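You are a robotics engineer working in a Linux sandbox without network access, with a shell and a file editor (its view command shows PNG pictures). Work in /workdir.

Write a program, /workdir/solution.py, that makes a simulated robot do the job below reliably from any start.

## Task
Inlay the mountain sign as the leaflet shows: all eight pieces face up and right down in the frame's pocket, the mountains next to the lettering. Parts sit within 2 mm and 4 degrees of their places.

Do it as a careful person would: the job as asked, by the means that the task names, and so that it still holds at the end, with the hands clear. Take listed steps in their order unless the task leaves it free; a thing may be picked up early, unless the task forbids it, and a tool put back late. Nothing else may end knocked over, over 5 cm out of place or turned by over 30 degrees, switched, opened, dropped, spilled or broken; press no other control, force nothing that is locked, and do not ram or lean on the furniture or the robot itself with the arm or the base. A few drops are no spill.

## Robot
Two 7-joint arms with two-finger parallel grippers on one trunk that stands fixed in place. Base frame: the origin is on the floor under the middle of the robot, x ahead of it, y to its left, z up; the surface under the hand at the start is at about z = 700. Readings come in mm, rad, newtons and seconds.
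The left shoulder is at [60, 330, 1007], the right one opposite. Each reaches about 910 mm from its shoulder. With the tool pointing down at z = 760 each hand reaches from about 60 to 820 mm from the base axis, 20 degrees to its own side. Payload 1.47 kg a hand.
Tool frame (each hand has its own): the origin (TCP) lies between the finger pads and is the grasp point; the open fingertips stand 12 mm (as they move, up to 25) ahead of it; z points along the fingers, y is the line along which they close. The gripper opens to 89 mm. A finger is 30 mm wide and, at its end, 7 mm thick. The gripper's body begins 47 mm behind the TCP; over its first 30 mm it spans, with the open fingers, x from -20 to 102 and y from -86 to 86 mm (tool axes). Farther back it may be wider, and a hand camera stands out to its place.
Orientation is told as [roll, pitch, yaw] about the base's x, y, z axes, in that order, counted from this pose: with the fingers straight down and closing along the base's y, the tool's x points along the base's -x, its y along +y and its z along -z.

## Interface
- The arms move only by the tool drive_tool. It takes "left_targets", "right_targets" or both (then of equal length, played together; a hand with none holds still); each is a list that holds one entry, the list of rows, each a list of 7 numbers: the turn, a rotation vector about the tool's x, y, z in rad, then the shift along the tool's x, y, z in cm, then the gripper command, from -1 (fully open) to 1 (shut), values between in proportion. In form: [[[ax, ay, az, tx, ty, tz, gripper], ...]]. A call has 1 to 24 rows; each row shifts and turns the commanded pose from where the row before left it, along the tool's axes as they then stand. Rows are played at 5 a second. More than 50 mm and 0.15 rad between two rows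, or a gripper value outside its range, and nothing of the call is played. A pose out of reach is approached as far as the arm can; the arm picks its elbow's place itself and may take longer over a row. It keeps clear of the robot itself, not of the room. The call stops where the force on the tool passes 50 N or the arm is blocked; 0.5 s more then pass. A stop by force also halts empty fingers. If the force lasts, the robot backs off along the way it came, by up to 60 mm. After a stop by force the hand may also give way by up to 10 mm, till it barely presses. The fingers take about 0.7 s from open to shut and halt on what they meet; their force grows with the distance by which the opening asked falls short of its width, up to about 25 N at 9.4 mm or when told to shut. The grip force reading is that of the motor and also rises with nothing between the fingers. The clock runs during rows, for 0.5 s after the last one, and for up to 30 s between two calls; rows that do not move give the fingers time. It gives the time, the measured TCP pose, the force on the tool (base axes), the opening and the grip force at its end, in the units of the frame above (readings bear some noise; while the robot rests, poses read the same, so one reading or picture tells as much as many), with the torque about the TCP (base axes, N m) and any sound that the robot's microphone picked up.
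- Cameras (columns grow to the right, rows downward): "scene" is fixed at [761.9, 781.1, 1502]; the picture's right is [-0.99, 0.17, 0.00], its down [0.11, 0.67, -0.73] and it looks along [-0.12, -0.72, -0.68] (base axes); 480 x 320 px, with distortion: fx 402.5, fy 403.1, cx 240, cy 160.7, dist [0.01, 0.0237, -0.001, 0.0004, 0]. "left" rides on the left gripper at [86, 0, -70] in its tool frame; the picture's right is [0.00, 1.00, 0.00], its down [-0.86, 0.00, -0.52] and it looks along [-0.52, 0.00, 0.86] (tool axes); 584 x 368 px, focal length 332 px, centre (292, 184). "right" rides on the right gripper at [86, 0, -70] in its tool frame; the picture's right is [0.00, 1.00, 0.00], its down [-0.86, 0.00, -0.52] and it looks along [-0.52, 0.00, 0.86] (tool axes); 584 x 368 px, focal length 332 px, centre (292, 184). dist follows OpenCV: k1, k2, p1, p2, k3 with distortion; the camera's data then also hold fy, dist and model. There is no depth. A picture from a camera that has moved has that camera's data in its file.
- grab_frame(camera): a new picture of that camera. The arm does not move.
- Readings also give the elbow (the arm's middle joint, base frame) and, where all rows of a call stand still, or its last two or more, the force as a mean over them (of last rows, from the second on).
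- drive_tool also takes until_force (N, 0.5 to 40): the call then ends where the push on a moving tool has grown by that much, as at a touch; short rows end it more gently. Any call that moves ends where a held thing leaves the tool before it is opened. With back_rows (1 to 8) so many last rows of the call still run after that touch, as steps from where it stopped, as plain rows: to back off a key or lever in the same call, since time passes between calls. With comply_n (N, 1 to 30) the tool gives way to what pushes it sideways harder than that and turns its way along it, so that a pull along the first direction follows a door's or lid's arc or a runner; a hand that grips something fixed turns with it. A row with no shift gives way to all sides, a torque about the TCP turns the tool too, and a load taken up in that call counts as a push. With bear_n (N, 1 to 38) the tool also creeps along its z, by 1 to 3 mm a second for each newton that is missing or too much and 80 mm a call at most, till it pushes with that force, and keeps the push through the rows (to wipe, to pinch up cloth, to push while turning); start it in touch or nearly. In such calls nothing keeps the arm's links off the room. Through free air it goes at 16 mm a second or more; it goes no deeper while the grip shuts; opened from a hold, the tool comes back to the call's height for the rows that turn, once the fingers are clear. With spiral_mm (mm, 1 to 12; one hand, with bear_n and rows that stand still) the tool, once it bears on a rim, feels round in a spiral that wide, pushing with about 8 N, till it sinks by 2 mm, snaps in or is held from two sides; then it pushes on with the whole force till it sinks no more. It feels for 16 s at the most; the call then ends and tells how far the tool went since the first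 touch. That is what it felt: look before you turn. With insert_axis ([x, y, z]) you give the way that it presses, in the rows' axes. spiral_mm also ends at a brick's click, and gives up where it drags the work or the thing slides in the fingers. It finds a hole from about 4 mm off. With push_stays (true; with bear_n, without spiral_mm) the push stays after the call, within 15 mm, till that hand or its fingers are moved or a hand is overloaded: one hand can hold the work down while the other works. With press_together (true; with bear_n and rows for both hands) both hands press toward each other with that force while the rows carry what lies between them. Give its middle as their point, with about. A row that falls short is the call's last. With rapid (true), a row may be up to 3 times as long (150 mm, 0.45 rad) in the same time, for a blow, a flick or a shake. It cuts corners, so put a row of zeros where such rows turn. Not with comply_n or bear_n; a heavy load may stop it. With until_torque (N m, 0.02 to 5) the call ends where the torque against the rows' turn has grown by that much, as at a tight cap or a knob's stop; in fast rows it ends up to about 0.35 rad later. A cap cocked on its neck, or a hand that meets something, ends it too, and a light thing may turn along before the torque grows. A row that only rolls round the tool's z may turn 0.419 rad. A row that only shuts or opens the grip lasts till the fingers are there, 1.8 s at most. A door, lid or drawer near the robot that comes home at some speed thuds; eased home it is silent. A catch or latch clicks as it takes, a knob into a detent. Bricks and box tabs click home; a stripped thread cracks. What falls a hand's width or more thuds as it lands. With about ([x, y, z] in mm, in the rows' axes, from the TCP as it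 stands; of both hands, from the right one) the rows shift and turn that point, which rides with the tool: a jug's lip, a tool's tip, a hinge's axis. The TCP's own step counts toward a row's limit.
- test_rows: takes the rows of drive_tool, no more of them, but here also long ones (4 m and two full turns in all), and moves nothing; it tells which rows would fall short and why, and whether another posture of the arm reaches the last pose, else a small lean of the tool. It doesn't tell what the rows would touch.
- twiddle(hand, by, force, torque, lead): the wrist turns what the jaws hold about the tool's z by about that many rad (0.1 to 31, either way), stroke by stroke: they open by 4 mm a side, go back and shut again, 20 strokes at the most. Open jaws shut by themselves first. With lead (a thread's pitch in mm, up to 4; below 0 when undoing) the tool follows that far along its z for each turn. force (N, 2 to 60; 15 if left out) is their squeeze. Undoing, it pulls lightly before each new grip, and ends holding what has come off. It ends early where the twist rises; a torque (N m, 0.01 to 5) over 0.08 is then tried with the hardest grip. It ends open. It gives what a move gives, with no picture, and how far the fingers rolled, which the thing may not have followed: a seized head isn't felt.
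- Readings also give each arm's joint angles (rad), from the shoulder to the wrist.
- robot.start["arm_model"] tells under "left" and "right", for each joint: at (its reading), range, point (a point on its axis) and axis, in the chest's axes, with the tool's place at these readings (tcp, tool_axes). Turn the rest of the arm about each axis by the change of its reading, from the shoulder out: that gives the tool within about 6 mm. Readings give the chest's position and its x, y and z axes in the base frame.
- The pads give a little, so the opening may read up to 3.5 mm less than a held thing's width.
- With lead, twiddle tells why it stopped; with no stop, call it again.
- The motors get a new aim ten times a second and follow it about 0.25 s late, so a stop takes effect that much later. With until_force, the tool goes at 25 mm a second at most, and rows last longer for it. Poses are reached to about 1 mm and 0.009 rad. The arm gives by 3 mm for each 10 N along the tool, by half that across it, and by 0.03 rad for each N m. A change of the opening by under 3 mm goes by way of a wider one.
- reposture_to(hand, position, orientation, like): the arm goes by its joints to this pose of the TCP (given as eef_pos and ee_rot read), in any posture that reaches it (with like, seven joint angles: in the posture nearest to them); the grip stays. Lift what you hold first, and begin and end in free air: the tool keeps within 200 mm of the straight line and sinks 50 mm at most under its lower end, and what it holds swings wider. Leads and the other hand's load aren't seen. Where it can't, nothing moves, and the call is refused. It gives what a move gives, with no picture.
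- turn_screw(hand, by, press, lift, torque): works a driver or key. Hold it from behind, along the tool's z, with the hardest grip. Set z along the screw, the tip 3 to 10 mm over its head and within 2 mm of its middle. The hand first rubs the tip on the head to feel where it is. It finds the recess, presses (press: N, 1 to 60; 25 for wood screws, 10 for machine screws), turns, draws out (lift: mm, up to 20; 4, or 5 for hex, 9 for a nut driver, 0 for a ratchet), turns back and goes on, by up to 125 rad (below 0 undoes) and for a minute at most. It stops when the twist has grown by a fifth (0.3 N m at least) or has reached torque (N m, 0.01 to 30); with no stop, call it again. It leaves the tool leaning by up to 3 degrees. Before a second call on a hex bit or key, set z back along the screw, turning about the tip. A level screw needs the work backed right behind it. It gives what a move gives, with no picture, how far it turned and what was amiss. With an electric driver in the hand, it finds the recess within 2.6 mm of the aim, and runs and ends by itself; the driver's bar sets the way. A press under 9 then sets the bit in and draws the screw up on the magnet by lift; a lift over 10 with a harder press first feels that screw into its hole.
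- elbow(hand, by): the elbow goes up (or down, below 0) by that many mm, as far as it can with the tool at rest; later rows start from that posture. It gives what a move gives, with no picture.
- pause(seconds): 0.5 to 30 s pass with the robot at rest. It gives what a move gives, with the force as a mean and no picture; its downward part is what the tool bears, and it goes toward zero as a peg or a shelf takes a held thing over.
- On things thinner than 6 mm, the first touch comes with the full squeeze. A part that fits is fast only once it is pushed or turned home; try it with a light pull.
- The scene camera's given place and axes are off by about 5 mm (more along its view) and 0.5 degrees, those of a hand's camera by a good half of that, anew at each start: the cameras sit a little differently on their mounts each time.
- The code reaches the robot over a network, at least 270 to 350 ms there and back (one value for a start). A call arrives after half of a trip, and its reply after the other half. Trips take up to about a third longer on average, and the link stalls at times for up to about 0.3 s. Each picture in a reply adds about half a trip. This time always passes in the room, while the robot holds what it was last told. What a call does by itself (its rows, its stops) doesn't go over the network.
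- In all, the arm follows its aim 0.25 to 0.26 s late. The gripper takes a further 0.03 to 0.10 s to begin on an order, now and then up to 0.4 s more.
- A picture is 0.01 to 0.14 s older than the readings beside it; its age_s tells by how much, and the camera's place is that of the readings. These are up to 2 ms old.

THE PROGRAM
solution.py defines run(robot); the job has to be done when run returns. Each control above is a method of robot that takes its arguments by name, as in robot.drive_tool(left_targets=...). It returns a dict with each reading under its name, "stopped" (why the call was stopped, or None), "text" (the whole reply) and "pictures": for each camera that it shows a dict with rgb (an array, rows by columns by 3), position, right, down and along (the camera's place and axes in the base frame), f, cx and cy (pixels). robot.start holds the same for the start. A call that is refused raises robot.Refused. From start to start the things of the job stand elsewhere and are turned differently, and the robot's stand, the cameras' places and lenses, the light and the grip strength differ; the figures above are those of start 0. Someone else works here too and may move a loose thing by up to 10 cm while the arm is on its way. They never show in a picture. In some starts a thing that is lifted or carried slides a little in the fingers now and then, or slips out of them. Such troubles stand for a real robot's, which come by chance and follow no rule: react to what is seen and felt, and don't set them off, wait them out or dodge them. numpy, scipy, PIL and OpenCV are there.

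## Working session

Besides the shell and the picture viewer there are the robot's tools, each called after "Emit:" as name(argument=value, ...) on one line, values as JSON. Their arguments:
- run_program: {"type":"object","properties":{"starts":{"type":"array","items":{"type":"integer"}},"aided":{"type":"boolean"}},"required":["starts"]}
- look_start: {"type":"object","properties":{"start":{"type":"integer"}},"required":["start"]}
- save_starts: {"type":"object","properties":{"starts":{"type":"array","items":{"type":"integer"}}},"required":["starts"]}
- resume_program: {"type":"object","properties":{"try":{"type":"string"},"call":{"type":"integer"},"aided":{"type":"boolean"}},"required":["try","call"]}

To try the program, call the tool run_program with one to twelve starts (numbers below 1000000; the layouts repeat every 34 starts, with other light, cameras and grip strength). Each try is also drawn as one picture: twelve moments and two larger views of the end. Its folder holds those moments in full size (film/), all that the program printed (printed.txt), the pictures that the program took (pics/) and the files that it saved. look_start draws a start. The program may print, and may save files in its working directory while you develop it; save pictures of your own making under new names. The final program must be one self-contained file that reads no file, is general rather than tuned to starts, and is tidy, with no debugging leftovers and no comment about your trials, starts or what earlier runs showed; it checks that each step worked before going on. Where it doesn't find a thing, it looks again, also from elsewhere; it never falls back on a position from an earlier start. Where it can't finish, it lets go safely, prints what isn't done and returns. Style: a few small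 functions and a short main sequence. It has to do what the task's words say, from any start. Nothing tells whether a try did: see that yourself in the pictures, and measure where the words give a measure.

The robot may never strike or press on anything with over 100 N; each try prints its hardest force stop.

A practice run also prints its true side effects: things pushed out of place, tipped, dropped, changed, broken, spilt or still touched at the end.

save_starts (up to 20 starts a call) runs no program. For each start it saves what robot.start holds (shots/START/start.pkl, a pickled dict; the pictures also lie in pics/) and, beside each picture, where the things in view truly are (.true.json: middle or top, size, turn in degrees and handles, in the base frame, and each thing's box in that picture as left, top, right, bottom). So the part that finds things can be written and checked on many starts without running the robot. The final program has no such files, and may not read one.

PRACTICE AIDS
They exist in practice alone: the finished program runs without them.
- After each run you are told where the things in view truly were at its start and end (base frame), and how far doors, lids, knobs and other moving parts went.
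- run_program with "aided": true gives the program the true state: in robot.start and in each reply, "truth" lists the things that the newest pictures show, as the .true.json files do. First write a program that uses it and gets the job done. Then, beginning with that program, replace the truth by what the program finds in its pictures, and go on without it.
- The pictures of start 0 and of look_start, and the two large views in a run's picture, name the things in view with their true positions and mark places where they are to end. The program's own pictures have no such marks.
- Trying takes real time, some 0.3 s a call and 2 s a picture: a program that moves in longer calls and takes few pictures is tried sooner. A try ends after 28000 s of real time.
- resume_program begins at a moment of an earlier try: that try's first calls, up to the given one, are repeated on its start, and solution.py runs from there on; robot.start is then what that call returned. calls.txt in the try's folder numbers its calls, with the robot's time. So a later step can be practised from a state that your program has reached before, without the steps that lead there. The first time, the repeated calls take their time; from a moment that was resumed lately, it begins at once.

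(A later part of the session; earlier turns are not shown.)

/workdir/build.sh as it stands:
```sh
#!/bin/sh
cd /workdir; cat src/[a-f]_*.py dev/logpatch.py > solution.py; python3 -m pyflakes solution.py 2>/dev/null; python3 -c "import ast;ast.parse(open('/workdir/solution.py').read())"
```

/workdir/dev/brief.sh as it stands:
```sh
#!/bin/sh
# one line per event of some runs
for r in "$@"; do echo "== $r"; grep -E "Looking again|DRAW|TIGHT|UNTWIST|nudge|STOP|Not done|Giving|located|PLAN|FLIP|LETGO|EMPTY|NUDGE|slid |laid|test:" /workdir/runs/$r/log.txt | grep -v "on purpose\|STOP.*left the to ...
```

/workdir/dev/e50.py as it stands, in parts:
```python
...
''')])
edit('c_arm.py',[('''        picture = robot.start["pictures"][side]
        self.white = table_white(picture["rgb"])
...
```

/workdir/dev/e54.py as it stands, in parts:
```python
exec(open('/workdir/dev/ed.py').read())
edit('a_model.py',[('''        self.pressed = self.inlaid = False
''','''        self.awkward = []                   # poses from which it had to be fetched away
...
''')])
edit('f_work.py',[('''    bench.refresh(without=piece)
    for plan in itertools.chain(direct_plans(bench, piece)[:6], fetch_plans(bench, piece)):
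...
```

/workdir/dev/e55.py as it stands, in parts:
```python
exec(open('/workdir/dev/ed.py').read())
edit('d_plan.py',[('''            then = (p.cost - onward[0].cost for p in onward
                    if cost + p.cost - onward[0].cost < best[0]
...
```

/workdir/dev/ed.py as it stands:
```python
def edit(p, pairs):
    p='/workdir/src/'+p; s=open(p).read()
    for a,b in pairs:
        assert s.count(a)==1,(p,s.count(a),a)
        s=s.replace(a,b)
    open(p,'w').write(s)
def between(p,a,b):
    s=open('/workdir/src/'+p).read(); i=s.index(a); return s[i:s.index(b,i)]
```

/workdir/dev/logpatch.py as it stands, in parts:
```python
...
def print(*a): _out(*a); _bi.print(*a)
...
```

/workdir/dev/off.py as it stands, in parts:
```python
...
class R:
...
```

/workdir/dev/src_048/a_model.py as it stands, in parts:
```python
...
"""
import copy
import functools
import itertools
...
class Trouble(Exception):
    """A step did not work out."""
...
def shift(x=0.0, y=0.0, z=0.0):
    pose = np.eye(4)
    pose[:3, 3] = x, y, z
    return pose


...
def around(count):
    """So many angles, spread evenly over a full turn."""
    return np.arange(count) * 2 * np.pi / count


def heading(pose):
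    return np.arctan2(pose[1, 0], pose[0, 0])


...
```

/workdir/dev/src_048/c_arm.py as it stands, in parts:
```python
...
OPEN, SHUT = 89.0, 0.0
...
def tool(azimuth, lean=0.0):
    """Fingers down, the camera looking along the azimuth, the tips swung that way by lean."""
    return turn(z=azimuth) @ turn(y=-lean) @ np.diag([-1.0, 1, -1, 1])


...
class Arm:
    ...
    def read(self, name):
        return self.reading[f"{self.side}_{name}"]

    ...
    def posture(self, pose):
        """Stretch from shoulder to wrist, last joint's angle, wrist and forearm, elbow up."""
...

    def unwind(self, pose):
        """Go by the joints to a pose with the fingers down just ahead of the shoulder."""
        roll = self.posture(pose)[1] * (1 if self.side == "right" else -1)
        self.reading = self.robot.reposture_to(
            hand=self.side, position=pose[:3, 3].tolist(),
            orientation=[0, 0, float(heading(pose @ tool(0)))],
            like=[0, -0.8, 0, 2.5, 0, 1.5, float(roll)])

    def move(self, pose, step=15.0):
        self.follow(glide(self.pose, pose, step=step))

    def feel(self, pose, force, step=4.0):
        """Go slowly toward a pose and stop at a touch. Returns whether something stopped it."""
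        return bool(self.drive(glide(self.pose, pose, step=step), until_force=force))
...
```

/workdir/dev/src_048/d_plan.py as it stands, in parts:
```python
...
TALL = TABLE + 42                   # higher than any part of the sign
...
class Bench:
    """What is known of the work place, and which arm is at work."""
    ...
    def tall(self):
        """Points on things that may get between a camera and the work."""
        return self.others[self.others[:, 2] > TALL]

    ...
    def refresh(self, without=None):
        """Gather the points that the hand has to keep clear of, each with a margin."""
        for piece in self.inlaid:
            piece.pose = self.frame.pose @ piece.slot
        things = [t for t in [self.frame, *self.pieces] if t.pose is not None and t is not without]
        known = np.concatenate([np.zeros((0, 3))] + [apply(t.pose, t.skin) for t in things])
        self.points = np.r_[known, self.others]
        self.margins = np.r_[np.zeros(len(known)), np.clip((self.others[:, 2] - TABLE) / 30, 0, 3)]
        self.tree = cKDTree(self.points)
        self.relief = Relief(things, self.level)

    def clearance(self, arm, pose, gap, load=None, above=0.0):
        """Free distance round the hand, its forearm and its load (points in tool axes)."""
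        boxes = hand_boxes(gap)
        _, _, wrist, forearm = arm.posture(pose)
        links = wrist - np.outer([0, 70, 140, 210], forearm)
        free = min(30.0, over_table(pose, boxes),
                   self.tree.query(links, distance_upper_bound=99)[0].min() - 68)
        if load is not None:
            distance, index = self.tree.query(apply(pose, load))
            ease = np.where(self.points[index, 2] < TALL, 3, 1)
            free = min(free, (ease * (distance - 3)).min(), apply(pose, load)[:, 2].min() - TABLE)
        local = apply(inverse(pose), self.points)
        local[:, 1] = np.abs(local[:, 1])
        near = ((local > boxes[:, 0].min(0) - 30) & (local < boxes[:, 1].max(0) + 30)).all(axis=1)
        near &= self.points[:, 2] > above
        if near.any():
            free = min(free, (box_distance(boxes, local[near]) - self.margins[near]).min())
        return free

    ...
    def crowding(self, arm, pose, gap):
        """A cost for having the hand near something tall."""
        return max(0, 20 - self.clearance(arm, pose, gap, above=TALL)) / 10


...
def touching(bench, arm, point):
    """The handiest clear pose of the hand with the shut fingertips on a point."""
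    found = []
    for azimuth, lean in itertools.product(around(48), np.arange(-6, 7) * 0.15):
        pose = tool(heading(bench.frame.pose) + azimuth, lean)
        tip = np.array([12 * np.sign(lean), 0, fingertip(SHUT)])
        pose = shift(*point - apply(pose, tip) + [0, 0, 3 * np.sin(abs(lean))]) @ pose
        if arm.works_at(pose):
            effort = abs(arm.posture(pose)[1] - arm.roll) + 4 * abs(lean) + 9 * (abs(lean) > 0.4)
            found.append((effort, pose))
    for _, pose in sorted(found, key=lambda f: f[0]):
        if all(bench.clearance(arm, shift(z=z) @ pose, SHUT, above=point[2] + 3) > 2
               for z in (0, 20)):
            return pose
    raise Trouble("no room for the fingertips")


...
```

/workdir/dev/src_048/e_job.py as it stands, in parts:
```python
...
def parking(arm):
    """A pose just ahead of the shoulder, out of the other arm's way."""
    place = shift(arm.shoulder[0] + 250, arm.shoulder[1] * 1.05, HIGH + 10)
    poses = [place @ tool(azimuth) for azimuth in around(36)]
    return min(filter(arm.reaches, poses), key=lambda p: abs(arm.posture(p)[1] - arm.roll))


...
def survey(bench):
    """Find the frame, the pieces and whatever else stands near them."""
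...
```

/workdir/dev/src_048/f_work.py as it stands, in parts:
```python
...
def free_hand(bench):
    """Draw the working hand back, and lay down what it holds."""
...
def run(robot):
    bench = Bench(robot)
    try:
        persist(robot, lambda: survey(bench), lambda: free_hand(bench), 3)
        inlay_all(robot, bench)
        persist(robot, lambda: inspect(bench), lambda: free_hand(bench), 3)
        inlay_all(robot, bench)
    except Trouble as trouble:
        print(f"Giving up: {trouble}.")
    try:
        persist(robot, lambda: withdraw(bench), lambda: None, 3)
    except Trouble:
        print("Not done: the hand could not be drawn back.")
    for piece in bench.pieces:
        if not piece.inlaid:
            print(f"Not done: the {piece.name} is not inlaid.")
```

Emit:
run_program(starts=[29,63,97,142,143,144,145,146,147,148,149,153])

```text
start 29: the program ran to its end; ended at 893 s after 474 calls; force stops 0; side effects: none; picture: runs/048_start29/film.png
truly, at the start (base frame, mm): maple sign frame middle [690.0, -88.0, 710.0], turned -145.0 degrees; brown mountain piece middle [582.0, -197.0, 712.0], turned -143.0 degrees; blue sky piece middle [499.0, -110.0, 709.0], turned -130.0 degrees; red mountain piece middle [656.0, 144.0, 712.0], turned -151.0 degrees; blue sky piece middle [755.0, 247.0, 709.0], turned -100.0 degrees; brown mountain piece middle [581.0, 13.0, 712.0], turned -140.0 degrees; blue sky piece middle [780.0, 104.0, 709.0], turned -125.0 degrees; red mountain piece middle [819.0, 7.0, 712.0], turned -158.0 degrees; blue sky piece middle [621.0, 67.0, 709.0], turned -145.0 degrees
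truly, at the end (base frame, mm): maple sign frame middle [669.0, -110.0, 710.0], turned -144.0 degrees; brown mountain piece middle [714.0, -69.0, 725.0], turned -144.0 degrees; blue sky piece middle [732.0, -95.0, 722.0], turned -144.0 degrees; red mountain piece middle [682.0, -93.0, 725.0], turned -144.0 degrees; blue sky piece middle [704.0, -124.0, 722.0], turned -144.0 degrees; brown mountain piece middle [647.0, -113.0, 725.0], turned -144.0 degrees; blue sky piece middle [673.0, -148.0, 722.0], turned -144.0 degrees; red mountain piece middle [615.0, -136.0, 725.0], turned -144.0 degrees; blue sky piece middle [635.0, -164.0, 722.0], turned -144.0 degrees
Looking again: the frame is not where it was.

start 63: the program ran to its end; ended at 792 s after 412 calls; force stops 0; side effects: none; picture: runs/048_start63/film.png
truly, at the start (base frame, mm): maple sign frame middle [690.0, -88.0, 710.0], turned -145.0 degrees; brown mountain piece middle [582.0, -196.0, 712.0], turned -143.0 degrees; blue sky piece middle [499.0, -110.0, 709.0], turned -130.0 degrees; red mountain piece middle [656.0, 145.0, 712.0], turned -151.0 degrees; blue sky piece middle [755.0, 247.0, 709.0], turned -100.0 degrees; brown mountain piece middle [581.0, 13.0, 712.0], turned -140.0 degrees; blue sky piece middle [780.0, 104.0, 709.0], turned -125.0 degrees; red mountain piece middle [819.0, 7.0, 712.0], turned -158.0 degrees; blue sky piece middle [621.0, 67.0, 709.0], turned -145.0 degrees
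truly, at the end (base frame, mm): maple sign frame middle [660.0, -88.0, 710.0], turned -145.0 degrees; blue sky piece middle [724.0, -74.0, 722.0], turned -145.0 degrees; blue sky piece middle [663.0, -126.0, 722.0], turned -145.0 degrees
Looking again: it found no way there; nothing moved.

start 97: the program ran to its end; ended at 901 s after 468 calls; force stops 0; side effects: none; picture: runs/048_start97/film.png
truly, at the start (base frame, mm): maple sign frame middle [690.0, -88.0, 710.0], turned -145.0 degrees; brown mountain piece middle [582.0, -196.0, 712.0], turned -143.0 degrees; blue sky piece middle [499.0, -110.0, 709.0], turned -130.0 degrees; red mountain piece middle [656.0, 145.0, 712.0], turned -151.0 degrees; blue sky piece middle [755.0, 247.0, 709.0], turned -100.0 degrees; brown mountain piece middle [581.0, 13.0, 712.0], turned -140.0 degrees; blue sky piece middle [780.0, 104.0, 709.0], turned -125.0 degrees; red mountain piece middle [819.0, 7.0, 712.0], turned -158.0 degrees; blue sky piece middle [621.0, 67.0, 709.0], turned -145.0 degrees
truly, at the end (base frame, mm): maple sign frame middle [660.0, -86.0, 710.0], turned -145.0 degrees; brown mountain piece middle [705.0, -46.0, 725.0], turned -145.0 degrees; blue sky piece middle [723.0, -72.0, 722.0], turned -145.0 degrees; red mountain piece middle [673.0, -69.0, 725.0], turned -145.0 degrees; blue sky piece middle [695.0, -100.0, 722.0], turned -145.0 degrees; brown mountain piece middle [638.0, -88.0, 725.0], turned -145.0 degrees; blue sky piece middle [663.0, -124.0, 722.0], turned -145.0 degrees; red mountain piece middle [605.0, -111.0, 725.0], turned -145.0 degrees; blue sky piece middle [625.0, -140.0, 722.0], turned -145.0 degrees
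Looking again: the brown mountain piece 1 slipped out of the fingers.
Looking again: the red mountain piece 4 slipped out of the fingers.

start 142: the program ran to its end; ended at 787 s after 421 calls; force stops 0; side effects: none; picture: runs/048_start142/film.png
truly, at the start (base frame, mm): maple sign frame middle [624.0, -143.0, 710.0], turned -129.0 degrees; brown mountain piece middle [541.0, -279.0, 712.0], turned -131.0 degrees; blue sky piece middle [433.0, -128.0, 709.0], turned 150.0 degrees; red mountain piece middle [611.0, 57.0, 712.0], turned -133.0 degrees; blue sky piece middle [662.0, 161.0, 709.0], turned -121.0 degrees; brown mountain piece middle [484.0, -38.0, 712.0], turned -159.0 degrees; blue sky piece middle [710.0, 11.0, 709.0], turned -130.0 degrees; red mountain piece middle [831.0, -138.0, 712.0], turned -153.0 degrees; blue sky piece middle [545.0, 5.0, 709.0], turned -135.0 degrees
truly, at the end (base frame, mm): maple sign frame middle [623.0, -142.0, 710.0], turned -128.0 degrees; brown mountain piece middle [656.0, -90.0, 725.0], turned -128.0 degrees; blue sky piece middle [681.0, -110.0, 722.0], turned -128.0 degrees; red mountain piece middle [631.0, -121.0, 725.0], turned -128.0 degrees; blue sky piece middle [661.0, -145.0, 722.0], turned -128.0 degrees; brown mountain piece middle [603.0, -150.0, 725.0], turned -128.0 degrees; blue sky piece middle [637.0, -177.0, 722.0], turned -128.0 degrees; red mountain piece middle [579.0, -181.0, 725.0], turned -128.0 degrees; blue sky piece middle [605.0, -203.0, 722.0], turned -129.0 degrees
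Looking again: the brown mountain piece 3 is not where it was.
Looking again: the brown mountain piece 3 slipped out of the fingers.
Looking again: the red mountain piece 4 has to be found first.

start 143: the program ran to its end; ended at 663 s after 373 calls; force stops 0; side effects: none; picture: runs/048_start143/film.png
truly, at the start (base frame, mm): maple sign frame middle [631.0, -83.0, 710.0], turned -124.0 degrees; brown mountain piece middle [550.0, -231.0, 712.0], turned -130.0 degrees; blue sky piece middle [387.0, -62.0, 709.0], turned -136.0 degrees; red mountain piece middle [614.0, 134.0, 712.0], turned -154.0 degrees; blue sky piece middle [661.0, 201.0, 709.0], turned -127.0 degrees; brown mountain piece middle [466.0, -24.0, 712.0], turned -135.0 degrees; blue sky piece middle [708.0, 99.0, 709.0], turned -125.0 degrees; red mountain piece middle [777.0, 30.0, 712.0], turned -122.0 degrees; blue sky piece middle [547.0, 62.0, 709.0], turned -160.0 degrees
truly, at the end (base frame, mm): maple sign frame middle [631.0, -83.0, 710.0], turned -124.0 degrees; brown mountain piece middle [660.0, -29.0, 725.0], turned -124.0 degrees; blue sky piece middle [685.0, -47.0, 722.0], turned -124.0 degrees; red mountain piece middle [637.0, -62.0, 725.0], turned -124.0 degrees; blue sky piece middle [670.0, -84.0, 722.0], turned -124.0 degrees; brown mountain piece middle [611.0, -93.0, 725.0], turned -124.0 degrees; blue sky piece middle [646.0, -117.0, 722.0], turned -124.0 degrees; red mountain piece middle [589.0, -125.0, 725.0], turned -124.0 degrees; blue sky piece middle [617.0, -146.0, 722.0], turned -125.0 degrees
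Looking again: the blue sky piece 2 slipped out of the fingers.

start 144: the program ran to its end; ended at 712 s after 392 calls; force stops 0; side effects: none; picture: runs/048_start144/film.png
truly, at the start (base frame, mm): maple sign frame middle [636.0, 285.0, 710.0], turned -90.0 degrees; brown mountain piece middle [665.0, 128.0, 712.0], turned -65.0 degrees; blue sky piece middle [500.0, 155.0, 709.0], turned -90.0 degrees; red mountain piece middle [477.0, 447.0, 712.0], turned -92.0 degrees; blue sky piece middle [454.0, 511.0, 709.0], turned -90.0 degrees; brown mountain piece middle [480.0, 231.0, 712.0], turned -100.0 degrees; blue sky piece middle [641.0, 442.0, 709.0], turned -71.0 degrees; red mountain piece middle [756.0, 453.0, 712.0], turned -86.0 degrees; blue sky piece middle [486.0, 339.0, 709.0], turned -107.0 degrees; cast cap lifter middle [573.0, 581.0, 711.0], turned -76.0 degrees; cast cap lifter middle [593.0, 690.0, 711.0], turned -88.0 degrees
truly, at the end (base frame, mm): maple sign frame middle [655.0, 264.0, 710.0], turned -92.0 degrees; brown mountain piece middle [650.0, 325.0, 725.0], turned -91.0 degrees; blue sky piece middle [682.0, 324.0, 722.0], turned -91.0 degrees; red mountain piece middle [649.0, 285.0, 725.0], turned -91.0 degrees; blue sky piece middle [687.0, 284.0, 722.0], turned -91.0 degrees; brown mountain piece middle [644.0, 245.0, 725.0], turned -91.0 degrees; blue sky piece middle [687.0, 244.0, 722.0], turned -91.0 degrees; red mountain piece middle [643.0, 206.0, 725.0], turned -91.0 degrees; blue sky piece middle [677.0, 204.0, 722.0], turned -91.0 degrees
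Looking again: the frame is not where it was.

start 145: the program ran to its end; ended at 593 s after 330 calls; force stops 0; side effects: none; picture: runs/048_start145/film.png
truly, at the start (base frame, mm): maple sign frame middle [627.0, -25.0, 710.0], turned -145.0 degrees; brown mountain piece middle [458.0, -79.0, 712.0], turned -127.0 degrees; blue sky piece middle [387.0, 15.0, 709.0], turned -143.0 degrees; red mountain piece middle [617.0, 215.0, 712.0], turned -133.0 degrees; blue sky piece middle [678.0, 284.0, 709.0], turned -119.0 degrees; brown mountain piece middle [468.0, 82.0, 712.0], turned -125.0 degrees; blue sky piece middle [702.0, 166.0, 709.0], turned -148.0 degrees; red mountain piece middle [789.0, 73.0, 712.0], turned -104.0 degrees; blue sky piece middle [563.0, 161.0, 709.0], turned -134.0 degrees
truly, at the end (base frame, mm): maple sign frame middle [628.0, -23.0, 710.0], turned -146.0 degrees; brown mountain piece middle [675.0, 16.0, 725.0], turned -146.0 degrees; blue sky piece middle [692.0, -10.0, 722.0], turned -146.0 degrees; red mountain piece middle [642.0, -6.0, 725.0], turned -146.0 degrees; blue sky piece middle [663.0, -38.0, 722.0], turned -146.0 degrees; brown mountain piece middle [606.0, -26.0, 725.0], turned -146.0 degrees; blue sky piece middle [630.0, -60.0, 722.0], turned -146.0 degrees; red mountain piece middle [574.0, -48.0, 725.0], turned -146.0 degrees; blue sky piece middle [593.0, -76.0, 722.0], turned -146.0 degrees

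start 146: the program ran to its end; ended at 852 s after 446 calls; force stops 0; side effects: none; picture: runs/048_start146/film.png
truly, at the start (base frame, mm): maple sign frame middle [662.0, 327.0, 710.0], turned -96.0 degrees; brown mountain piece middle [676.0, 178.0, 712.0], turned -88.0 degrees; blue sky piece middle [492.0, 213.0, 709.0], turned 71.0 degrees; red mountain piece middle [461.0, 495.0, 712.0], turned -92.0 degrees; blue sky piece middle [552.0, 484.0, 709.0], turned -72.0 degrees; brown mountain piece middle [508.0, 313.0, 712.0], turned -83.0 degrees; blue sky piece middle [642.0, 495.0, 709.0], turned -107.0 degrees; red mountain piece middle [763.0, 486.0, 712.0], turned -75.0 degrees; blue sky piece middle [485.0, 387.0, 709.0], turned -76.0 degrees; cast cap lifter middle [573.0, 631.0, 711.0], turned -76.0 degrees
truly, at the end (base frame, mm): maple sign frame middle [662.0, 327.0, 710.0], turned -96.0 degrees; brown mountain piece middle [662.0, 388.0, 725.0], turned -96.0 degrees; blue sky piece middle [694.0, 385.0, 722.0], turned -96.0 degrees; red mountain piece middle [658.0, 349.0, 725.0], turned -96.0 degrees; blue sky piece middle [696.0, 345.0, 722.0], turned -96.0 degrees; brown mountain piece middle [650.0, 310.0, 725.0], turned -96.0 degrees; blue sky piece middle [692.0, 305.0, 722.0], turned -96.0 degrees; red mountain piece middle [645.0, 270.0, 725.0], turned -96.0 degrees; blue sky piece middle [680.0, 266.0, 722.0], turned -96.0 degrees; wax tin lid middle [175.0, -695.0, 863.0], turned -80.0 degrees; wax tin middle [175.0, -695.0, 848.0], turned -80.0 degrees
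truly, parts that move: sanding disc turns from 0 (shut) to 360 (open) degrees: 0 at the start, 0 to 0 on the way, 0 at the end
Looking again: the red mountain piece 2 is not where it was.
Looking again: the blue sky piece 4 slipped out of the fingers.

start 147: the program ran to its end; ended at 790 s after 428 calls; force stops 0; side effects: none; picture: runs/048_start147/film.png
truly, at the start (base frame, mm): maple sign frame middle [676.0, -134.0, 710.0], turned -132.0 degrees; brown mountain piece middle [536.0, -224.0, 712.0], turned -137.0 degrees; blue sky piece middle [471.0, -125.0, 709.0], turned -119.0 degrees; red mountain piece middle [654.0, 84.0, 712.0], turned -139.0 degrees; blue sky piece middle [703.0, 174.0, 709.0], turned -118.0 degrees; brown mountain piece middle [526.0, -8.0, 712.0], turned -121.0 degrees; blue sky piece middle [740.0, 11.0, 709.0], turned -118.0 degrees; red mountain piece middle [814.0, -66.0, 712.0], turned -136.0 degrees; blue sky piece middle [611.0, 5.0, 709.0], turned -127.0 degrees
truly, at the end (base frame, mm): maple sign frame middle [675.0, -134.0, 710.0], turned -131.0 degrees; brown mountain piece middle [710.0, -84.0, 725.0], turned -131.0 degrees; blue sky piece middle [734.0, -105.0, 722.0], turned -131.0 degrees; red mountain piece middle [684.0, -114.0, 725.0], turned -131.0 degrees; blue sky piece middle [713.0, -140.0, 722.0], turned -131.0 degrees; brown mountain piece middle [654.0, -142.0, 725.0], turned -131.0 degrees; blue sky piece middle [686.0, -169.0, 722.0], turned -131.0 degrees; red mountain piece middle [628.0, -172.0, 725.0], turned -131.0 degrees; blue sky piece middle [654.0, -195.0, 722.0], turned -132.0 degrees

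start 148: the program ran to its end; ended at 1044 s after 545 calls; force stops 0; side effects: none; picture: runs/048_start148/film.png
truly, at the start (base frame, mm): maple sign frame middle [630.0, -165.0, 710.0], turned -129.0 degrees; brown mountain piece middle [475.0, -225.0, 712.0], turned -147.0 degrees; blue sky piece middle [412.0, -136.0, 709.0], turned -154.0 degrees; red mountain piece middle [649.0, 62.0, 712.0], turned -132.0 degrees; blue sky piece middle [711.0, 170.0, 709.0], turned -122.0 degrees; brown mountain piece middle [492.0, -56.0, 712.0], turned -143.0 degrees; blue sky piece middle [735.0, -21.0, 709.0], turned -62.0 degrees; red mountain piece middle [820.0, -119.0, 712.0], turned -104.0 degrees; blue sky piece middle [561.0, -11.0, 709.0], turned -177.0 degrees; cast cap lifter middle [780.0, 112.0, 711.0], turned -121.0 degrees
truly, at the end (base frame, mm): maple sign frame middle [659.0, -118.0, 710.0], turned -130.0 degrees; brown mountain piece middle [692.0, -67.0, 725.0], turned -130.0 degrees; blue sky piece middle [717.0, -88.0, 722.0], turned -130.0 degrees; red mountain piece middle [667.0, -98.0, 725.0], turned -130.0 degrees; blue sky piece middle [697.0, -122.0, 722.0], turned -130.0 degrees; brown mountain piece middle [639.0, -126.0, 725.0], turned -130.0 degrees; blue sky piece middle [671.0, -153.0, 722.0], turned -130.0 degrees; red mountain piece middle [613.0, -156.0, 725.0], turned -130.0 degrees; blue sky piece middle [639.0, -178.0, 722.0], turned -130.0 degrees
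Looking again: the brown mountain piece 1 slipped out of the fingers.
Looking again: the brown mountain piece 1 slipped out of the fingers.
Looking again: the fingers missed the brown mountain piece 1.
Looking again: the fingers missed the brown mountain piece 1.
Looking again: the fingers met something beside the brown mountain piece 1.
Looking again: the red mountain piece 4 sits badly in the fingers.

start 149: the program ran to its end; ended at 856 s after 446 calls; force stops 0; side effects: none; picture: runs/048_start149/film.png
truly, at the start (base frame, mm): maple sign frame middle [666.0, -126.0, 710.0], turned -140.0 degrees; brown mountain piece middle [519.0, -204.0, 712.0], turned -154.0 degrees; blue sky piece middle [429.0, -137.0, 709.0], turned -88.0 degrees; red mountain piece middle [633.0, 114.0, 712.0], turned -142.0 degrees; blue sky piece middle [702.0, 202.0, 709.0], turned -120.0 degrees; brown mountain piece middle [473.0, -36.0, 712.0], turned -116.0 degrees; blue sky piece middle [705.0, 55.0, 709.0], turned -145.0 degrees; red mountain piece middle [810.0, -15.0, 712.0], turned -118.0 degrees; blue sky piece middle [526.0, 24.0, 709.0], turned -138.0 degrees
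truly, at the end (base frame, mm): maple sign frame middle [665.0, -126.0, 710.0], turned -140.0 degrees; brown mountain piece middle [707.0, -82.0, 725.0], turned -140.0 degrees; blue sky piece middle [728.0, -106.0, 722.0], turned -140.0 degrees; red mountain piece middle [677.0, -107.0, 725.0], turned -140.0 degrees; blue sky piece middle [701.0, -137.0, 722.0], turned -140.0 degrees; brown mountain piece middle [644.0, -130.0, 725.0], turned -140.0 degrees; blue sky piece middle [671.0, -163.0, 722.0], turned -140.0 degrees; red mountain piece middle [613.0, -155.0, 725.0], turned -140.0 degrees; blue sky piece middle [635.0, -182.0, 722.0], turned -140.0 degrees
Looking again: the blue sky piece 2 slipped out of the fingers.

start 153: the program ran to its end; ended at 686 s after 372 calls; force stops 0; side effects: none; picture: runs/048_start153/film.png
truly, at the start (base frame, mm): maple sign frame middle [647.0, -112.0, 710.0], turned -133.0 degrees; brown mountain piece middle [560.0, -246.0, 712.0], turned -108.0 degrees; blue sky piece middle [455.0, -144.0, 709.0], turned -110.0 degrees; red mountain piece middle [631.0, 91.0, 712.0], turned -145.0 degrees; blue sky piece middle [717.0, 187.0, 709.0], turned -114.0 degrees; brown mountain piece middle [477.0, -29.0, 712.0], turned -121.0 degrees; blue sky piece middle [763.0, 18.0, 709.0], turned -132.0 degrees; red mountain piece middle [851.0, -50.0, 712.0], turned -146.0 degrees; blue sky piece middle [562.0, 0.0, 709.0], turned -146.0 degrees; cast cap lifter middle [816.0, 147.0, 711.0], turned -121.0 degrees; cast cap lifter middle [907.0, 210.0, 711.0], turned -133.0 degrees
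truly, at the end (base frame, mm): maple sign frame middle [646.0, -112.0, 710.0], turned -133.0 degrees; brown mountain piece middle [682.0, -63.0, 725.0], turned -133.0 degrees; blue sky piece middle [705.0, -85.0, 722.0], turned -133.0 degrees; red mountain piece middle [655.0, -92.0, 725.0], turned -133.0 degrees; blue sky piece middle [683.0, -119.0, 722.0], turned -133.0 degrees; brown mountain piece middle [625.0, -119.0, 725.0], turned -133.0 degrees; blue sky piece middle [656.0, -147.0, 722.0], turned -133.0 degrees; red mountain piece middle [598.0, -147.0, 725.0], turned -133.0 degrees; blue sky piece middle [623.0, -171.0, 722.0], turned -133.0 degrees
```

```bash
cd /workdir; sh dev/brief.sh 048_start63 048_start148 | cut -c1-3000; tail -22 runs/048_start63/log.txt | cut -c1-200; echo; grep -n "frame\|DRAW" runs/048_start148/log.txt | grep -v "track frame" | cut -c1-160 | head -20
```

```text
== 048_start63
[5 8s] UNTWIST right [2.61 -0.17 -2.40 1.80 -0.12 1.22 -2.89] 0.09|!!: it found no way there; nothing moved.|[9 10s] UNTWIST right [2.58 -0.16 -2.36 1.72 -0.12 1.31 -2.90] 0.08|[88 134s] DRAW <660.1 -88.1 699.4 yaw -144.9 tilt 0.0,-0.0> <690.1 -88.1 699.4 yaw -144.9 tilt 0.0,-0.0> right 0.00 35.7|[100 PLAN M1 right 1.09 73.48 89.00 table 699.4 tilt 0.0,0.0>|laid <-0.1 0.5 0.0|[117 PLAN M1 right 1.05 39.70 51.70 slot|[150 PLAN M2 left 0.30 39.70 57.70 table 699.4 tilt 0.0,0.0>|laid <0.1 0.5 0.3|[171 PLAN M2 left 1.01 39.70 57.70 slot|[199 PLAN M3 right 0.41 39.70 57.70 slot|[225 PLAN M4 left 2.46 48.70 66.70 table 699.4 tilt 0.0,0.0>|laid <0.4 0.1 4.4|[243 PLAN M4 left 0.37 39.70 57.70 slot|[270 PLAN S1 right 1.74 39.70 51.70 slot|[297 PLAN S2 left 0.49 39.70 57.70 table 699.4 tilt 0.0,0.0>|laid <-0.0 1.4 -0.0|[313 PLAN S2 right 0.48 39.70 57.70 slot|[342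 PLAN S3 left 1.00 39.70 57.70 table 699.5 tilt 0.0,0.0>|laid <-0.1 -0.4 0.2|[359 PLAN S3 right 0.58 39.70 57.70 slot|[384 PLAN S4 right 0.03 39.70 57.70 slot|

== 048_start148
[82 PLAN M1 right 0.02 39.70 57.70 slot|!!: the M1 slipped out of the fingers.|[110 loc M1 2.81 0.79 699.5 yaw -141.4 tilt -0.0,0.0>|[110 PLAN M1 right 0.01 39.70 57.70 slot|!!: the M1 slipped out of the fingers.|[136 loc M1 2.74 0.96 721.5 yaw -124.4 tilt 0.3,0.9>|[136 236s] DRAW <660.3 -164.9 699.5 yaw -129.0 tilt -0.0,-0.0> <630.3 -164.9 699.5 yaw -129.0 tilt -0.0,-0.0> right 0.00|[154 285s] DRAW <650.1 -174.8 699.5 yaw -128.9 tilt -0.0,-0.0> <628.8 -153.6 699.5 yaw -128.9 tilt -0.0,-0.0> right 0.40|[167 PLAN M1 right 0.00 39.70 57.70 slot|!!: the fingers missed the M1.|[200 loc M1 2.56 0.78 720.9 yaw -118.7 tilt -2.1,1.4>|[201 388s] DRAW <656.7 -68.7 699.5 yaw -129.7 tilt -0.0,-0.0> <656.7 -178.7 699.5 yaw -129.7 tilt -0.0,-0.0> right 0.40 |[213 PLAN M1 right 0.42 39.70 57.70 slot|!!: the fingers missed the M1.|[234 loc M1 2.64 0.88 721.8 yaw -118.8 tilt -1.0,0.4>|[234 452s] DRAW <657.2 -120.9 699.5 yaw -129.8 tilt -0.0,-0.0> <657.2 -70.9 699.5 yaw -129.8 tilt -0.0,-0.0> right 0.00 |[247 PLAN M1 right 0.01 39.70 57.70 slot|!!: the fingers met something beside the M1.|[265 loc M1 2.65 0.91 721.1 yaw -118.7 tilt -0.6,0.4>|[265 PLAN M1 right 0.02 39.70 57.70 slot|[292 PLAN M2 right 0.02 39.70 57.70 slot|[322 PLAN M3 right 0.05 39.70 57.70 slot|[352 PLAN M4 right 1.17 39.70 57.70 table 699.8 tilt 0.0,0.0>|!!: the M4 sits badly in the fingers.|laid <-0.9 -1.4 -0.2|[382 loc M4 2.76 0.89 699.8 yaw -128.5 tilt -0.0,-0.0>|[382 PLAN M4 right 0.03 39.70 57.70 slot|[411 PLAN S1 right 0.82 39.70 57.70 slot|[439 PLAN S2 left 0.31 39.70 57.70 table 699.8 tilt 0.0,0.0>|laid <0.3 0.9 0.2|[455 PLAN S2 right 0.48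 39.70 57.70 slot|[483 PLAN S3 right 1.62 39.70 57.70 slot|[513 PLAN S4 right 0.11 39.70 57.70 slot|

[393 756s]   watch blue sky piece 4 0.68 <0.1 0.0 0.1 yaw 0.0 tilt -0.0,0.4>
[393 756s]   slid? 0.81 1.81 <0.3 0.3 -0.4 yaw 0.3 tilt 0.1,1.6>
[394 760s]   at right <633.6 -163.4 781.9 az -54.9 z 0.00,0.01> stretch 521 roll -1.91/-1.68 q [-0.1  0.7  0.4  1.7 -0.4  0.8 -1.7]
[396 762s]   watch blue sky piece 4 0.76 <-0.4 -0.4 0.0 yaw -0.1 tilt -0.0,0.7>
[396 762s]   track frame [0.93] <-0.1 -0.0 0.0 yaw -0.1 tilt 0.0,0.0>
[399 766s]   watch blue sky piece 4 0.82 <0.1 -0.3 0.0 yaw -0.0 tilt 0.0,0.9>
[399 766s]   track frame [1.00] <0.0 -0.1 -0.0 yaw 0.1 tilt 0.0,0.0>
[401 770s] aimed <-1.1 -0.8 1.4 yaw 0.2 tilt 0.1,-0.2> 3.00 [0.30 -0.10 -1.10] False
[402 772s] entered <-1.1 -1.2 -1.6 yaw 0.2 tilt 0.0,-0.2> -0.00 [-0.70 -0.50 2.60] False
[403 773s] rested <-1.1 -1.2 -1.7 yaw 0.2 tilt -0.0,-0.2> -0.10 [-1.10 -0.20 3.10] False
[407 781s] touched -0.24 [-0.50 0.00 0.60] stopped in row 12 (right hand): the force on the tool changed by as mu
[410 786s]   at right <623.3 -24.0 889.0 az -59.9 z 0.00,-0.00> stretch 579 roll -1.60/-1.48 q [ 0.3  0.7  0.3  1.3 -0.2  1.2 -1.5]
[411 786s] frame [0.79 0.79] <660.2 -88.3 699.6 yaw -145.2 tilt -0.0,0.0>
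[411 786s] inspect brown mountain piece 1 0.41 0.90 <-0.5 -0.4 -0.0 yaw 0.0 tilt 0.0,0.0>
[411 786s] inspect red mountain piece 2 0.78 0.90 <-0.7 -0.4 0.0 yaw -0.0 tilt 0.0,0.0>
[411 786s] inspect brown mountain piece 3 0.83 0.89 <-0.4 -0.4 -0.0 yaw 1.3 tilt 0.0,0.0>
[411 786s] inspect red mountain piece 4 0.58 0.89 <-1.0 0.1 0.0 yaw 1.8 tilt 0.0,-0.0>
[411 786s] inspect blue sky piece 1 0.64 0.72 <-0.7 -0.4 0.0 yaw 0.1 tilt 0.0,-0.0>
[411 786s] inspect blue sky piece 2 0.65 0.79 <0.3 -0.5 0.0 yaw 0.3 tilt -0.0,-0.0>
[411 786s] inspect blue sky piece 3 0.85 0.85 <-1.7 0.9 -0.0 yaw -3.6 tilt 0.0,-0.0>
[411 786s] inspect blue sky piece 4 0.68 0.78 <-1.0 -0.0 -0.0 yaw 0.0 tilt -0.0,-0.0>
[412 792s]   at right <308.4 -346.2 1038.6 az -100.4 z 0.00,0.00> stretch 327 roll -1.46/-1.47 q [-0.1 -0.8  0.   2.5  0.   1.5 -1.5]

1:[2 0s] frame [0.76 0.00 0.00 0.68 0.00 0.00 0.00] <625.7 -154.5 700.0 yaw -129.0 tilt -0.0,-0.0>
10:[70 84s] frame [0.92 0.00 0.00 0.90 0.00 0.00 0.00 0.00 0.00] <626.0 -162.2 699.5 yaw -129.1 tilt 0.0,-0.0>
33:[101 173s] frame [0.77 0.77 0.00 0.00] <630.3 -164.5 699.5 yaw -129.1 tilt -0.0,-0.0>
53:[127 223s] frame [0.67 0.67 0.00] <630.3 -164.9 699.5 yaw -129.0 tilt -0.0,-0.0>
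63:[136 236s] DRAW <660.3 -164.9 699.5 yaw -129.0 tilt -0.0,-0.0> <630.3 -164.9 699.5 yaw -129.0 tilt -0.0,-0.0> right 0.00 54.70 <-55.0 -61.6 40.9 az -0.0 z 0.
67:[149 272s] frame [0.57] <633.7 -164.6 699.5 yaw -128.9 tilt -0.0,-0.0>
70:[153 280s] frame [0.68 0.00 0.00] <628.8 -153.6 699.5 yaw -128.9 tilt -0.0,-0.0>
72:[154 285s] DRAW <650.1 -174.8 699.5 yaw -128.9 tilt -0.0,-0.0> <628.8 -153.6 699.5 yaw -128.9 tilt -0.0,-0.0> right 0.40 35.70 <-89.2 36.0 41.7 az 90.0 z 0.0
78:[167 311s] frame [0.79 0.00 0.00] <656.6 -178.9 699.5 yaw -129.7 tilt -0.0,-0.0>
85:[178 330s] frame [0.60] <656.7 -178.8 699.5 yaw -129.6 tilt -0.0,-0.0>
88:[182 337s] frame [0.68 0.00 0.00] <651.7 -167.9 699.5 yaw -129.8 tilt -0.0,-0.0>
104:[201 388s] DRAW <656.7 -68.7 699.5 yaw -129.7 tilt -0.0,-0.0> <656.7 -178.7 699.5 yaw -129.7 tilt -0.0,-0.0> right 0.40 54.70 <-55.0 -61.6 40.9 az -0.0 z 0.
109:[213 419s] frame [0.77 0.77 0.00 0.00] <657.3 -71.1 699.5 yaw -129.8 tilt -0.0,-0.0>
117:[225 439s] frame [0.79 0.00 0.00] <657.2 -70.9 699.5 yaw -129.8 tilt -0.0,-0.0>
124:[234 452s] DRAW <657.2 -120.9 699.5 yaw -129.8 tilt -0.0,-0.0> <657.2 -70.9 699.5 yaw -129.8 tilt -0.0,-0.0> right 0.00 35.70 <89.2 36.0 41.7 az 90.0 z 0.00
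127:[247 488s] frame [0.79 0.00 0.00] <657.9 -118.8 699.5 yaw -129.5 tilt -0.0,-0.0>
133:[256 508s] frame [0.78 0.00 0.00 0.00 0.00 0.00] <657.6 -119.1 699.5 yaw -129.6 tilt -0.0,-0.0>
205:[373 718s] frame [0.68 0.00 0.00 0.00] <658.6 -117.6 699.8 yaw -129.7 tilt -0.0,-0.0>
313:[544 1038s] frame [0.70 0.00] <658.7 -117.4 699.8 yaw -129.7 tilt -0.0,-0.0>
```

View /workdir/runs/048_start63/film.png

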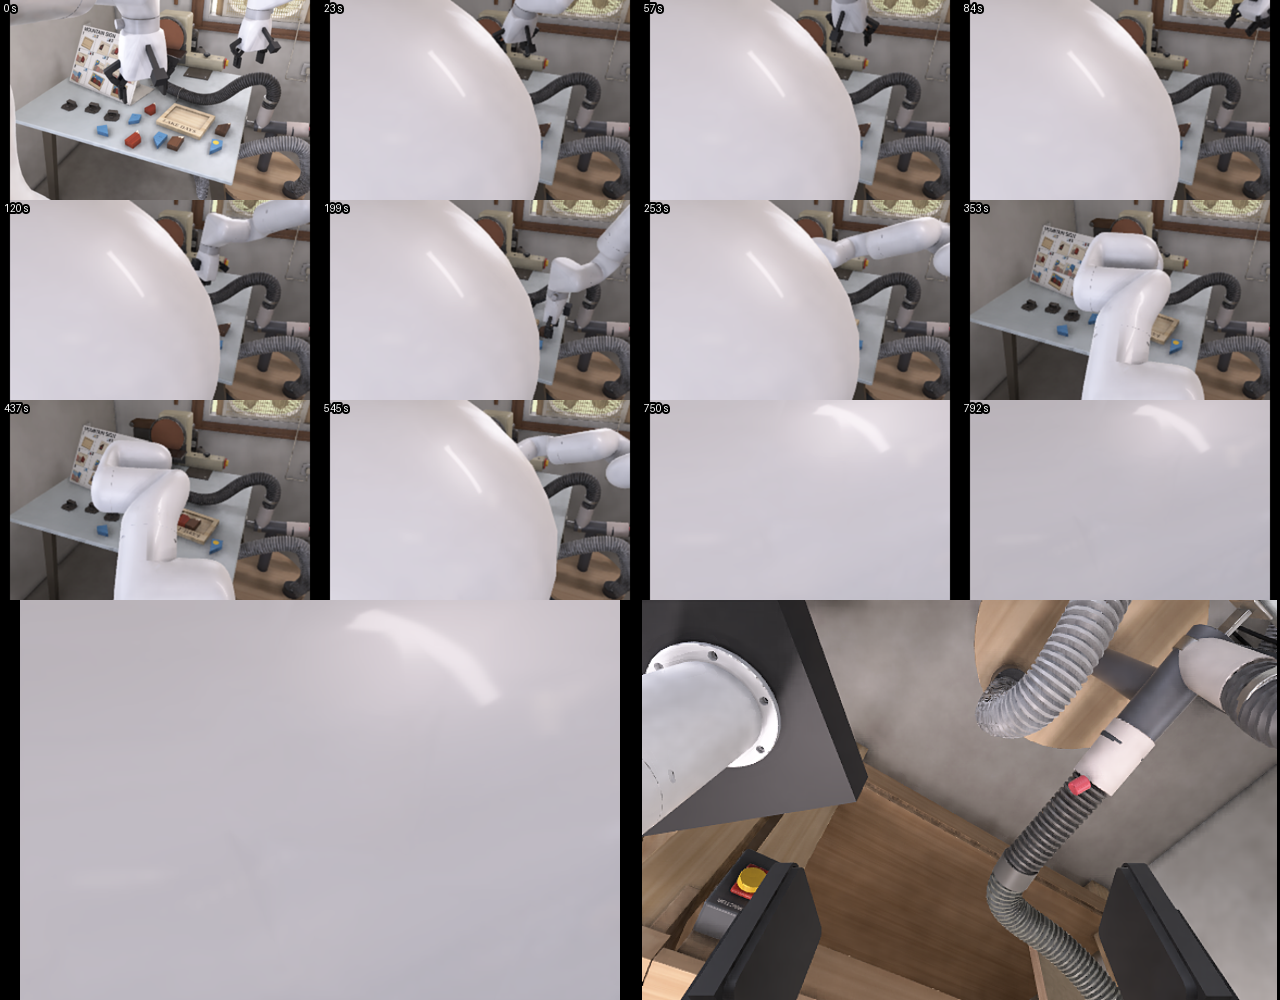

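```bash
cd /workdir; head -14 runs/048_start63/calls.txt | cut -c1-260; head -8 runs/048_start63/log.txt | cut -c1-200; ls runs/048_start63/pics | tail -2; grep -c UNTWIST runs/04[4-8]_*/log.txt | grep -v ":0"; grep -h -A1 UNTWIST runs/0[34]*/log.txt | grep -c "no way there"; python3 -c "
import cv2,glob
f=sorted(glob.glob('/workdir/runs/048_start63/pics/*.png'))[-1]
cv2.imwrite('/workdir/dev/x.png',cv2.resize(cv2.imread(f),None,fx=1.6,fy=1.6,interpolation=cv2.INTER_CUBIC))"
```

```text
1 0.3 s grab_frame
2 1.0 s grab_frame
3 4.8 s drive_tool
4 6.6 s elbow
5 8.5 s elbow
6 9.5 s drive_tool
7 10.3 s grab_frame
8 10.8 s grab_frame
9 12.4 s drive_tool
10 16.4 s reposture_to
11 16.7 s grab_frame
12 18.1 s test_rows
13 22.2 s drive_tool
14 22.5 s grab_frame
[2 0s] frame [0.68 0.00 0.89 0.00 0.00] <686.3 -86.0 701.2 yaw -145.0 tilt 0.0,-0.0>
[3 5s]   at left <310.4 346.4 1041.0 az 50.0 z 0.00,-0.00> stretch 330 roll 2.34/1.76 q [ 0.8 -1.  -0.6  2.5 -0.5  1.6 -1.8]
[5 8s] UNTWIST right [2.61 -0.17 -2.40 1.80 -0.12 1.22 -2.89] 0.09
Looking again: it found no way there; nothing moved.
[9 10s] frame [0.91 0.00 0.00] <685.0 -85.8 701.6 yaw -144.9 tilt 0.0,-0.0>
[9 10s] UNTWIST right [2.58 -0.16 -2.36 1.72 -0.12 1.31 -2.90] 0.08
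[14 22s]   at right <684.4 -84.8 1030.1 az 0.1 z 0.43,0.00> stretch 547 roll -2.60/-2.55 q [ 0.3  0.4  0.2  1.5 -0.3  0.9 -2.5]
[23 33s]   at right <585.5 -184.0 1029.9 az -60.0 z -0.15,0.25> stretch 560 roll -1.98/-1.96 q [ 0.   0.3  0.1  1.5  0.2  1.5 -2. ]
459_right.json
459_right.png
runs/044_start122/log.txt:1
runs/044_start136/log.txt:2
runs/044_start137/log.txt:1
runs/044_start138/log.txt:1
runs/044_start139/log.txt:1
runs/047_start58/log.txt:1
runs/047_start59/log.txt:1
runs/047_start62/log.txt:1
runs/047_start63/log.txt:1
runs/047_start65/log.txt:1
runs/047_start66/log.txt:1
runs/047_start67/log.txt:2
runs/048_start142/log.txt:1
runs/048_start143/log.txt:1
runs/048_start145/log.txt:1
runs/048_start146/log.txt:1
runs/048_start147/log.txt:1
runs/048_start149/log.txt:1
runs/048_start153/log.txt:1
runs/048_start63/log.txt:2
1
```

View /workdir/dev/x.png

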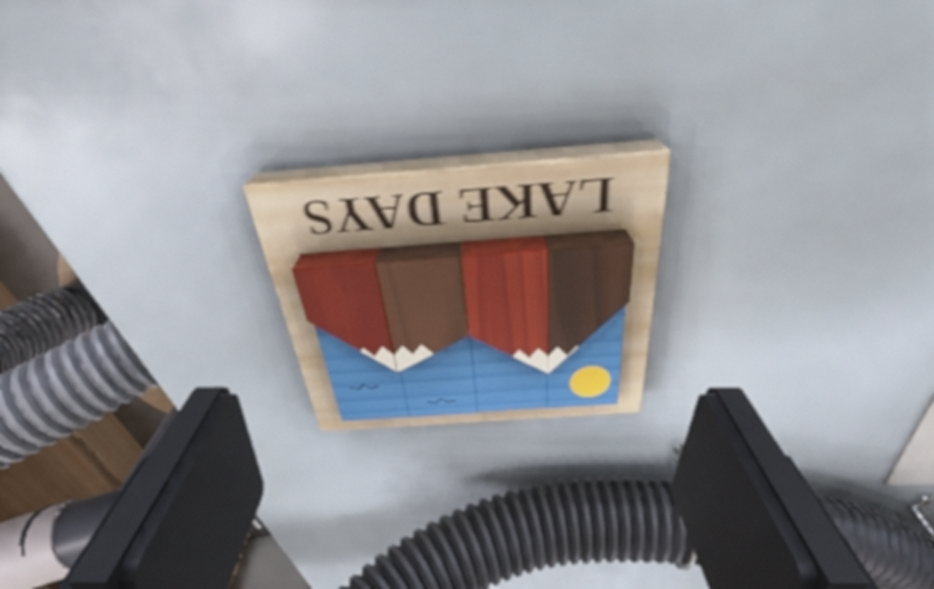

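```bash
cd /workdir; cat > dev/e57.py <<'E'
exec(open('/workdir/dev/ed.py').read())
edit('a_model.py',[("import copy\n","import contextlib\nimport copy\n")])
edit('c_arm.py',[(between('c_arm.py','    def unwind','    def move('),'''    def unwind(self, pose):
        """Go by the joints to a pose with the fingers down just ahead of the shoulder, or near."""
        roll = self.posture(pose)[1] * (1 if self.side == "right" else -1)
        for ahead in (0, 60, 120):
            with contextlib.suppress(self.robot.Refused):
                self.reading = self.robot.reposture_to(
                    hand=self.side, position=(shift(x=ahead) @ pose)[:3, 3].tolist(),
                    orientation=[0, 0, float(heading(pose @ tool(0)))],
                    like=[0, -0.8, 0, 2.5, 0, 1.5, float(roll)])
                return
        raise Trouble(f"the {self.side} arm cannot be unwound")

''')])
edit('d_plan.py',[('''        self.tree = cKDTree(self.points)
''','''        self.lofty = np.r_[np.zeros(len(known), bool), self.others[:, 2] > TALL]
        self.tree = cKDTree(self.points)
'''),
("load=None, above=0.0):","load=None, among=True):"),
('''        near = ((local > boxes[:, 0].min(0) - 30) & (local < boxes[:, 1].max(0) + 30)).all(axis=1)
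        near &= self.points[:, 2] > above
''','''        low, high = boxes[:, 0].min(0) - 30, boxes[:, 1].max(0) + 30
        near = ((local > low) & (local < high)).all(axis=1) & among
'''),
('''        """A cost for having the hand near something tall."""
        return max(0, 20 - self.clearance(arm, pose, gap, above=TALL)) / 10
''','''        """A cost for having the hand near something tall that is no part of the sign."""
        return max(0, 20 - self.clearance(arm, pose, gap, among=self.lofty)) / 10
'''),
('''    found = []
    for azimuth, lean in itertools.product(around(48), np.arange(-6, 7) * 0.15):
''','''    found, higher = [], bench.points[:, 2] > point[2] + 3
    for azimuth, lean in itertools.product(around(48), np.arange(-6, 7) * 0.15):
'''),
('''        if all(bench.clearance(arm, shift(z=z) @ pose, SHUT, above=point[2] + 3) > 2
               for z in (0, 20)):
''','''        if all(bench.clearance(arm, shift(z=z) @ pose, SHUT, among=higher) > 2 for z in (0, 20)):
''')])
edit('f_work.py',[("lambda: survey(bench), lambda: free_hand(bench), 3)","lambda: survey(bench), lambda: free_hand(bench), 4)")])
E
python3 dev/e57.py; grep -n "above" src/*.py; cat dev/main_resume.py; cat > solution.py <<'E'
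import numpy as np
def run(robot):
    print(robot.start['right_eef_pos'],robot.start['right_ee_rot'],robot.start['right_joint angles'])
    import itertools
    for ahead in (0,0,60,120):
        try:
            r=robot.reposture_to(hand='right',position=[309.9+ahead,-346.5,1040.],orientation=[0,0,YAW],like=[0,-0.8,0,2.5,0,1.5,ROLL])
            print(ahead,'ok',r['right_joint angles']); break
        except robot.Refused as e: print(ahead,e)
E
cat > dev/t58.py <<'E'
exec(open('/workdir/dev/off.py').read())
b=Bench(R(0)); a=b.arms[1]; a.reading=dict(a.reading); a.reading['right_joint angles']=[2.58,-.16,-2.36,1.72,-.12,1.31,-2.90]
p=parking(a); print(f"YAW={heading(p@tool(0))};ROLL={a.posture(p)[1]}")
E
python3 dev/t58.py | tee -a solution.py
```

```text
src/b_vision.py:378:        """For each point, above zero if it shows the piece's colour, below if it shows another."""
src/d_plan.py:253:    """Deep grips from above on a piece: the tool's pose in its axes, width and strain."""
src/e_job.py:120:def touch(bench, arm, point, above):
src/e_job.py:125:    travel(bench, arm, shift(z=above) @ pose)

_run3=run
def run(robot):
    pics={s: robot.grab_frame(camera=s)["pictures"][s] for s in ("left","right")}
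    robot.start["pictures"]=pics
    _run3(robot)
YAW=-0.5235987755982985;ROLL=-2.6838982956813324
```

Emit:
resume_program(try="048_start63", call=6)

```text
start 63: the program ran to its end; ended at 14 s after 2 calls; force stops 0; side effects: none; picture: runs/049_start63/film.png
truly, at the start (base frame, mm): maple sign frame middle [690.0, -88.0, 710.0], turned -145.0 degrees; brown mountain piece middle [582.0, -196.0, 712.0], turned -143.0 degrees; blue sky piece middle [499.0, -110.0, 709.0], turned -130.0 degrees; red mountain piece middle [656.0, 145.0, 712.0], turned -151.0 degrees; blue sky piece middle [755.0, 247.0, 709.0], turned -100.0 degrees; brown mountain piece middle [581.0, 13.0, 712.0], turned -140.0 degrees; blue sky piece middle [780.0, 104.0, 709.0], turned -125.0 degrees; red mountain piece middle [819.0, 7.0, 712.0], turned -158.0 degrees; blue sky piece middle [621.0, 67.0, 709.0], turned -145.0 degrees
truly, at the end (base frame, mm): maple sign frame middle [690.0, -88.0, 710.0], turned -145.0 degrees; brown mountain piece middle [582.0, -196.0, 712.0], turned -143.0 degrees; blue sky piece middle [499.0, -110.0, 709.0], turned -130.0 degrees; red mountain piece middle [656.0, 145.0, 712.0], turned -151.0 degrees; blue sky piece middle [755.0, 247.0, 709.0], turned -100.0 degrees; brown mountain piece middle [581.0, 13.0, 712.0], turned -140.0 degrees; blue sky piece middle [780.0, 104.0, 709.0], turned -125.0 degrees; red mountain piece middle [819.0, 7.0, 712.0], turned -158.0 degrees; blue sky piece middle [621.0, 67.0, 709.0], turned -145.0 degrees
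[567.0, -248.5, 1029.6] [0.0, -0.002, 0.0] [2.581, -0.159, -2.361, 1.719, -0.117, 1.307, -2.897]
0 it found no way there; nothing moved
0 ok [0.01, -0.806, -0.052, 2.489, -0.037, 1.456, -2.642]
```

```bash
cd /workdir; ./build.sh; cp -r src dev/src_050; export OMP_NUM_THREADS=1 OPENBLAS_NUM_THREADS=1
(timeout 575 python3 dev/sim.py 0 0 17 > dev/a.txt 2>&1 & timeout 575 python3 dev/sim.py 0 17 34 > dev/b.txt 2>&1; wait); cat dev/a.txt dev/b.txt | grep -c " ok"; grep -h "FAIL\|Error\|nudge" dev/a.txt dev/b.txt
```

```text
34
```

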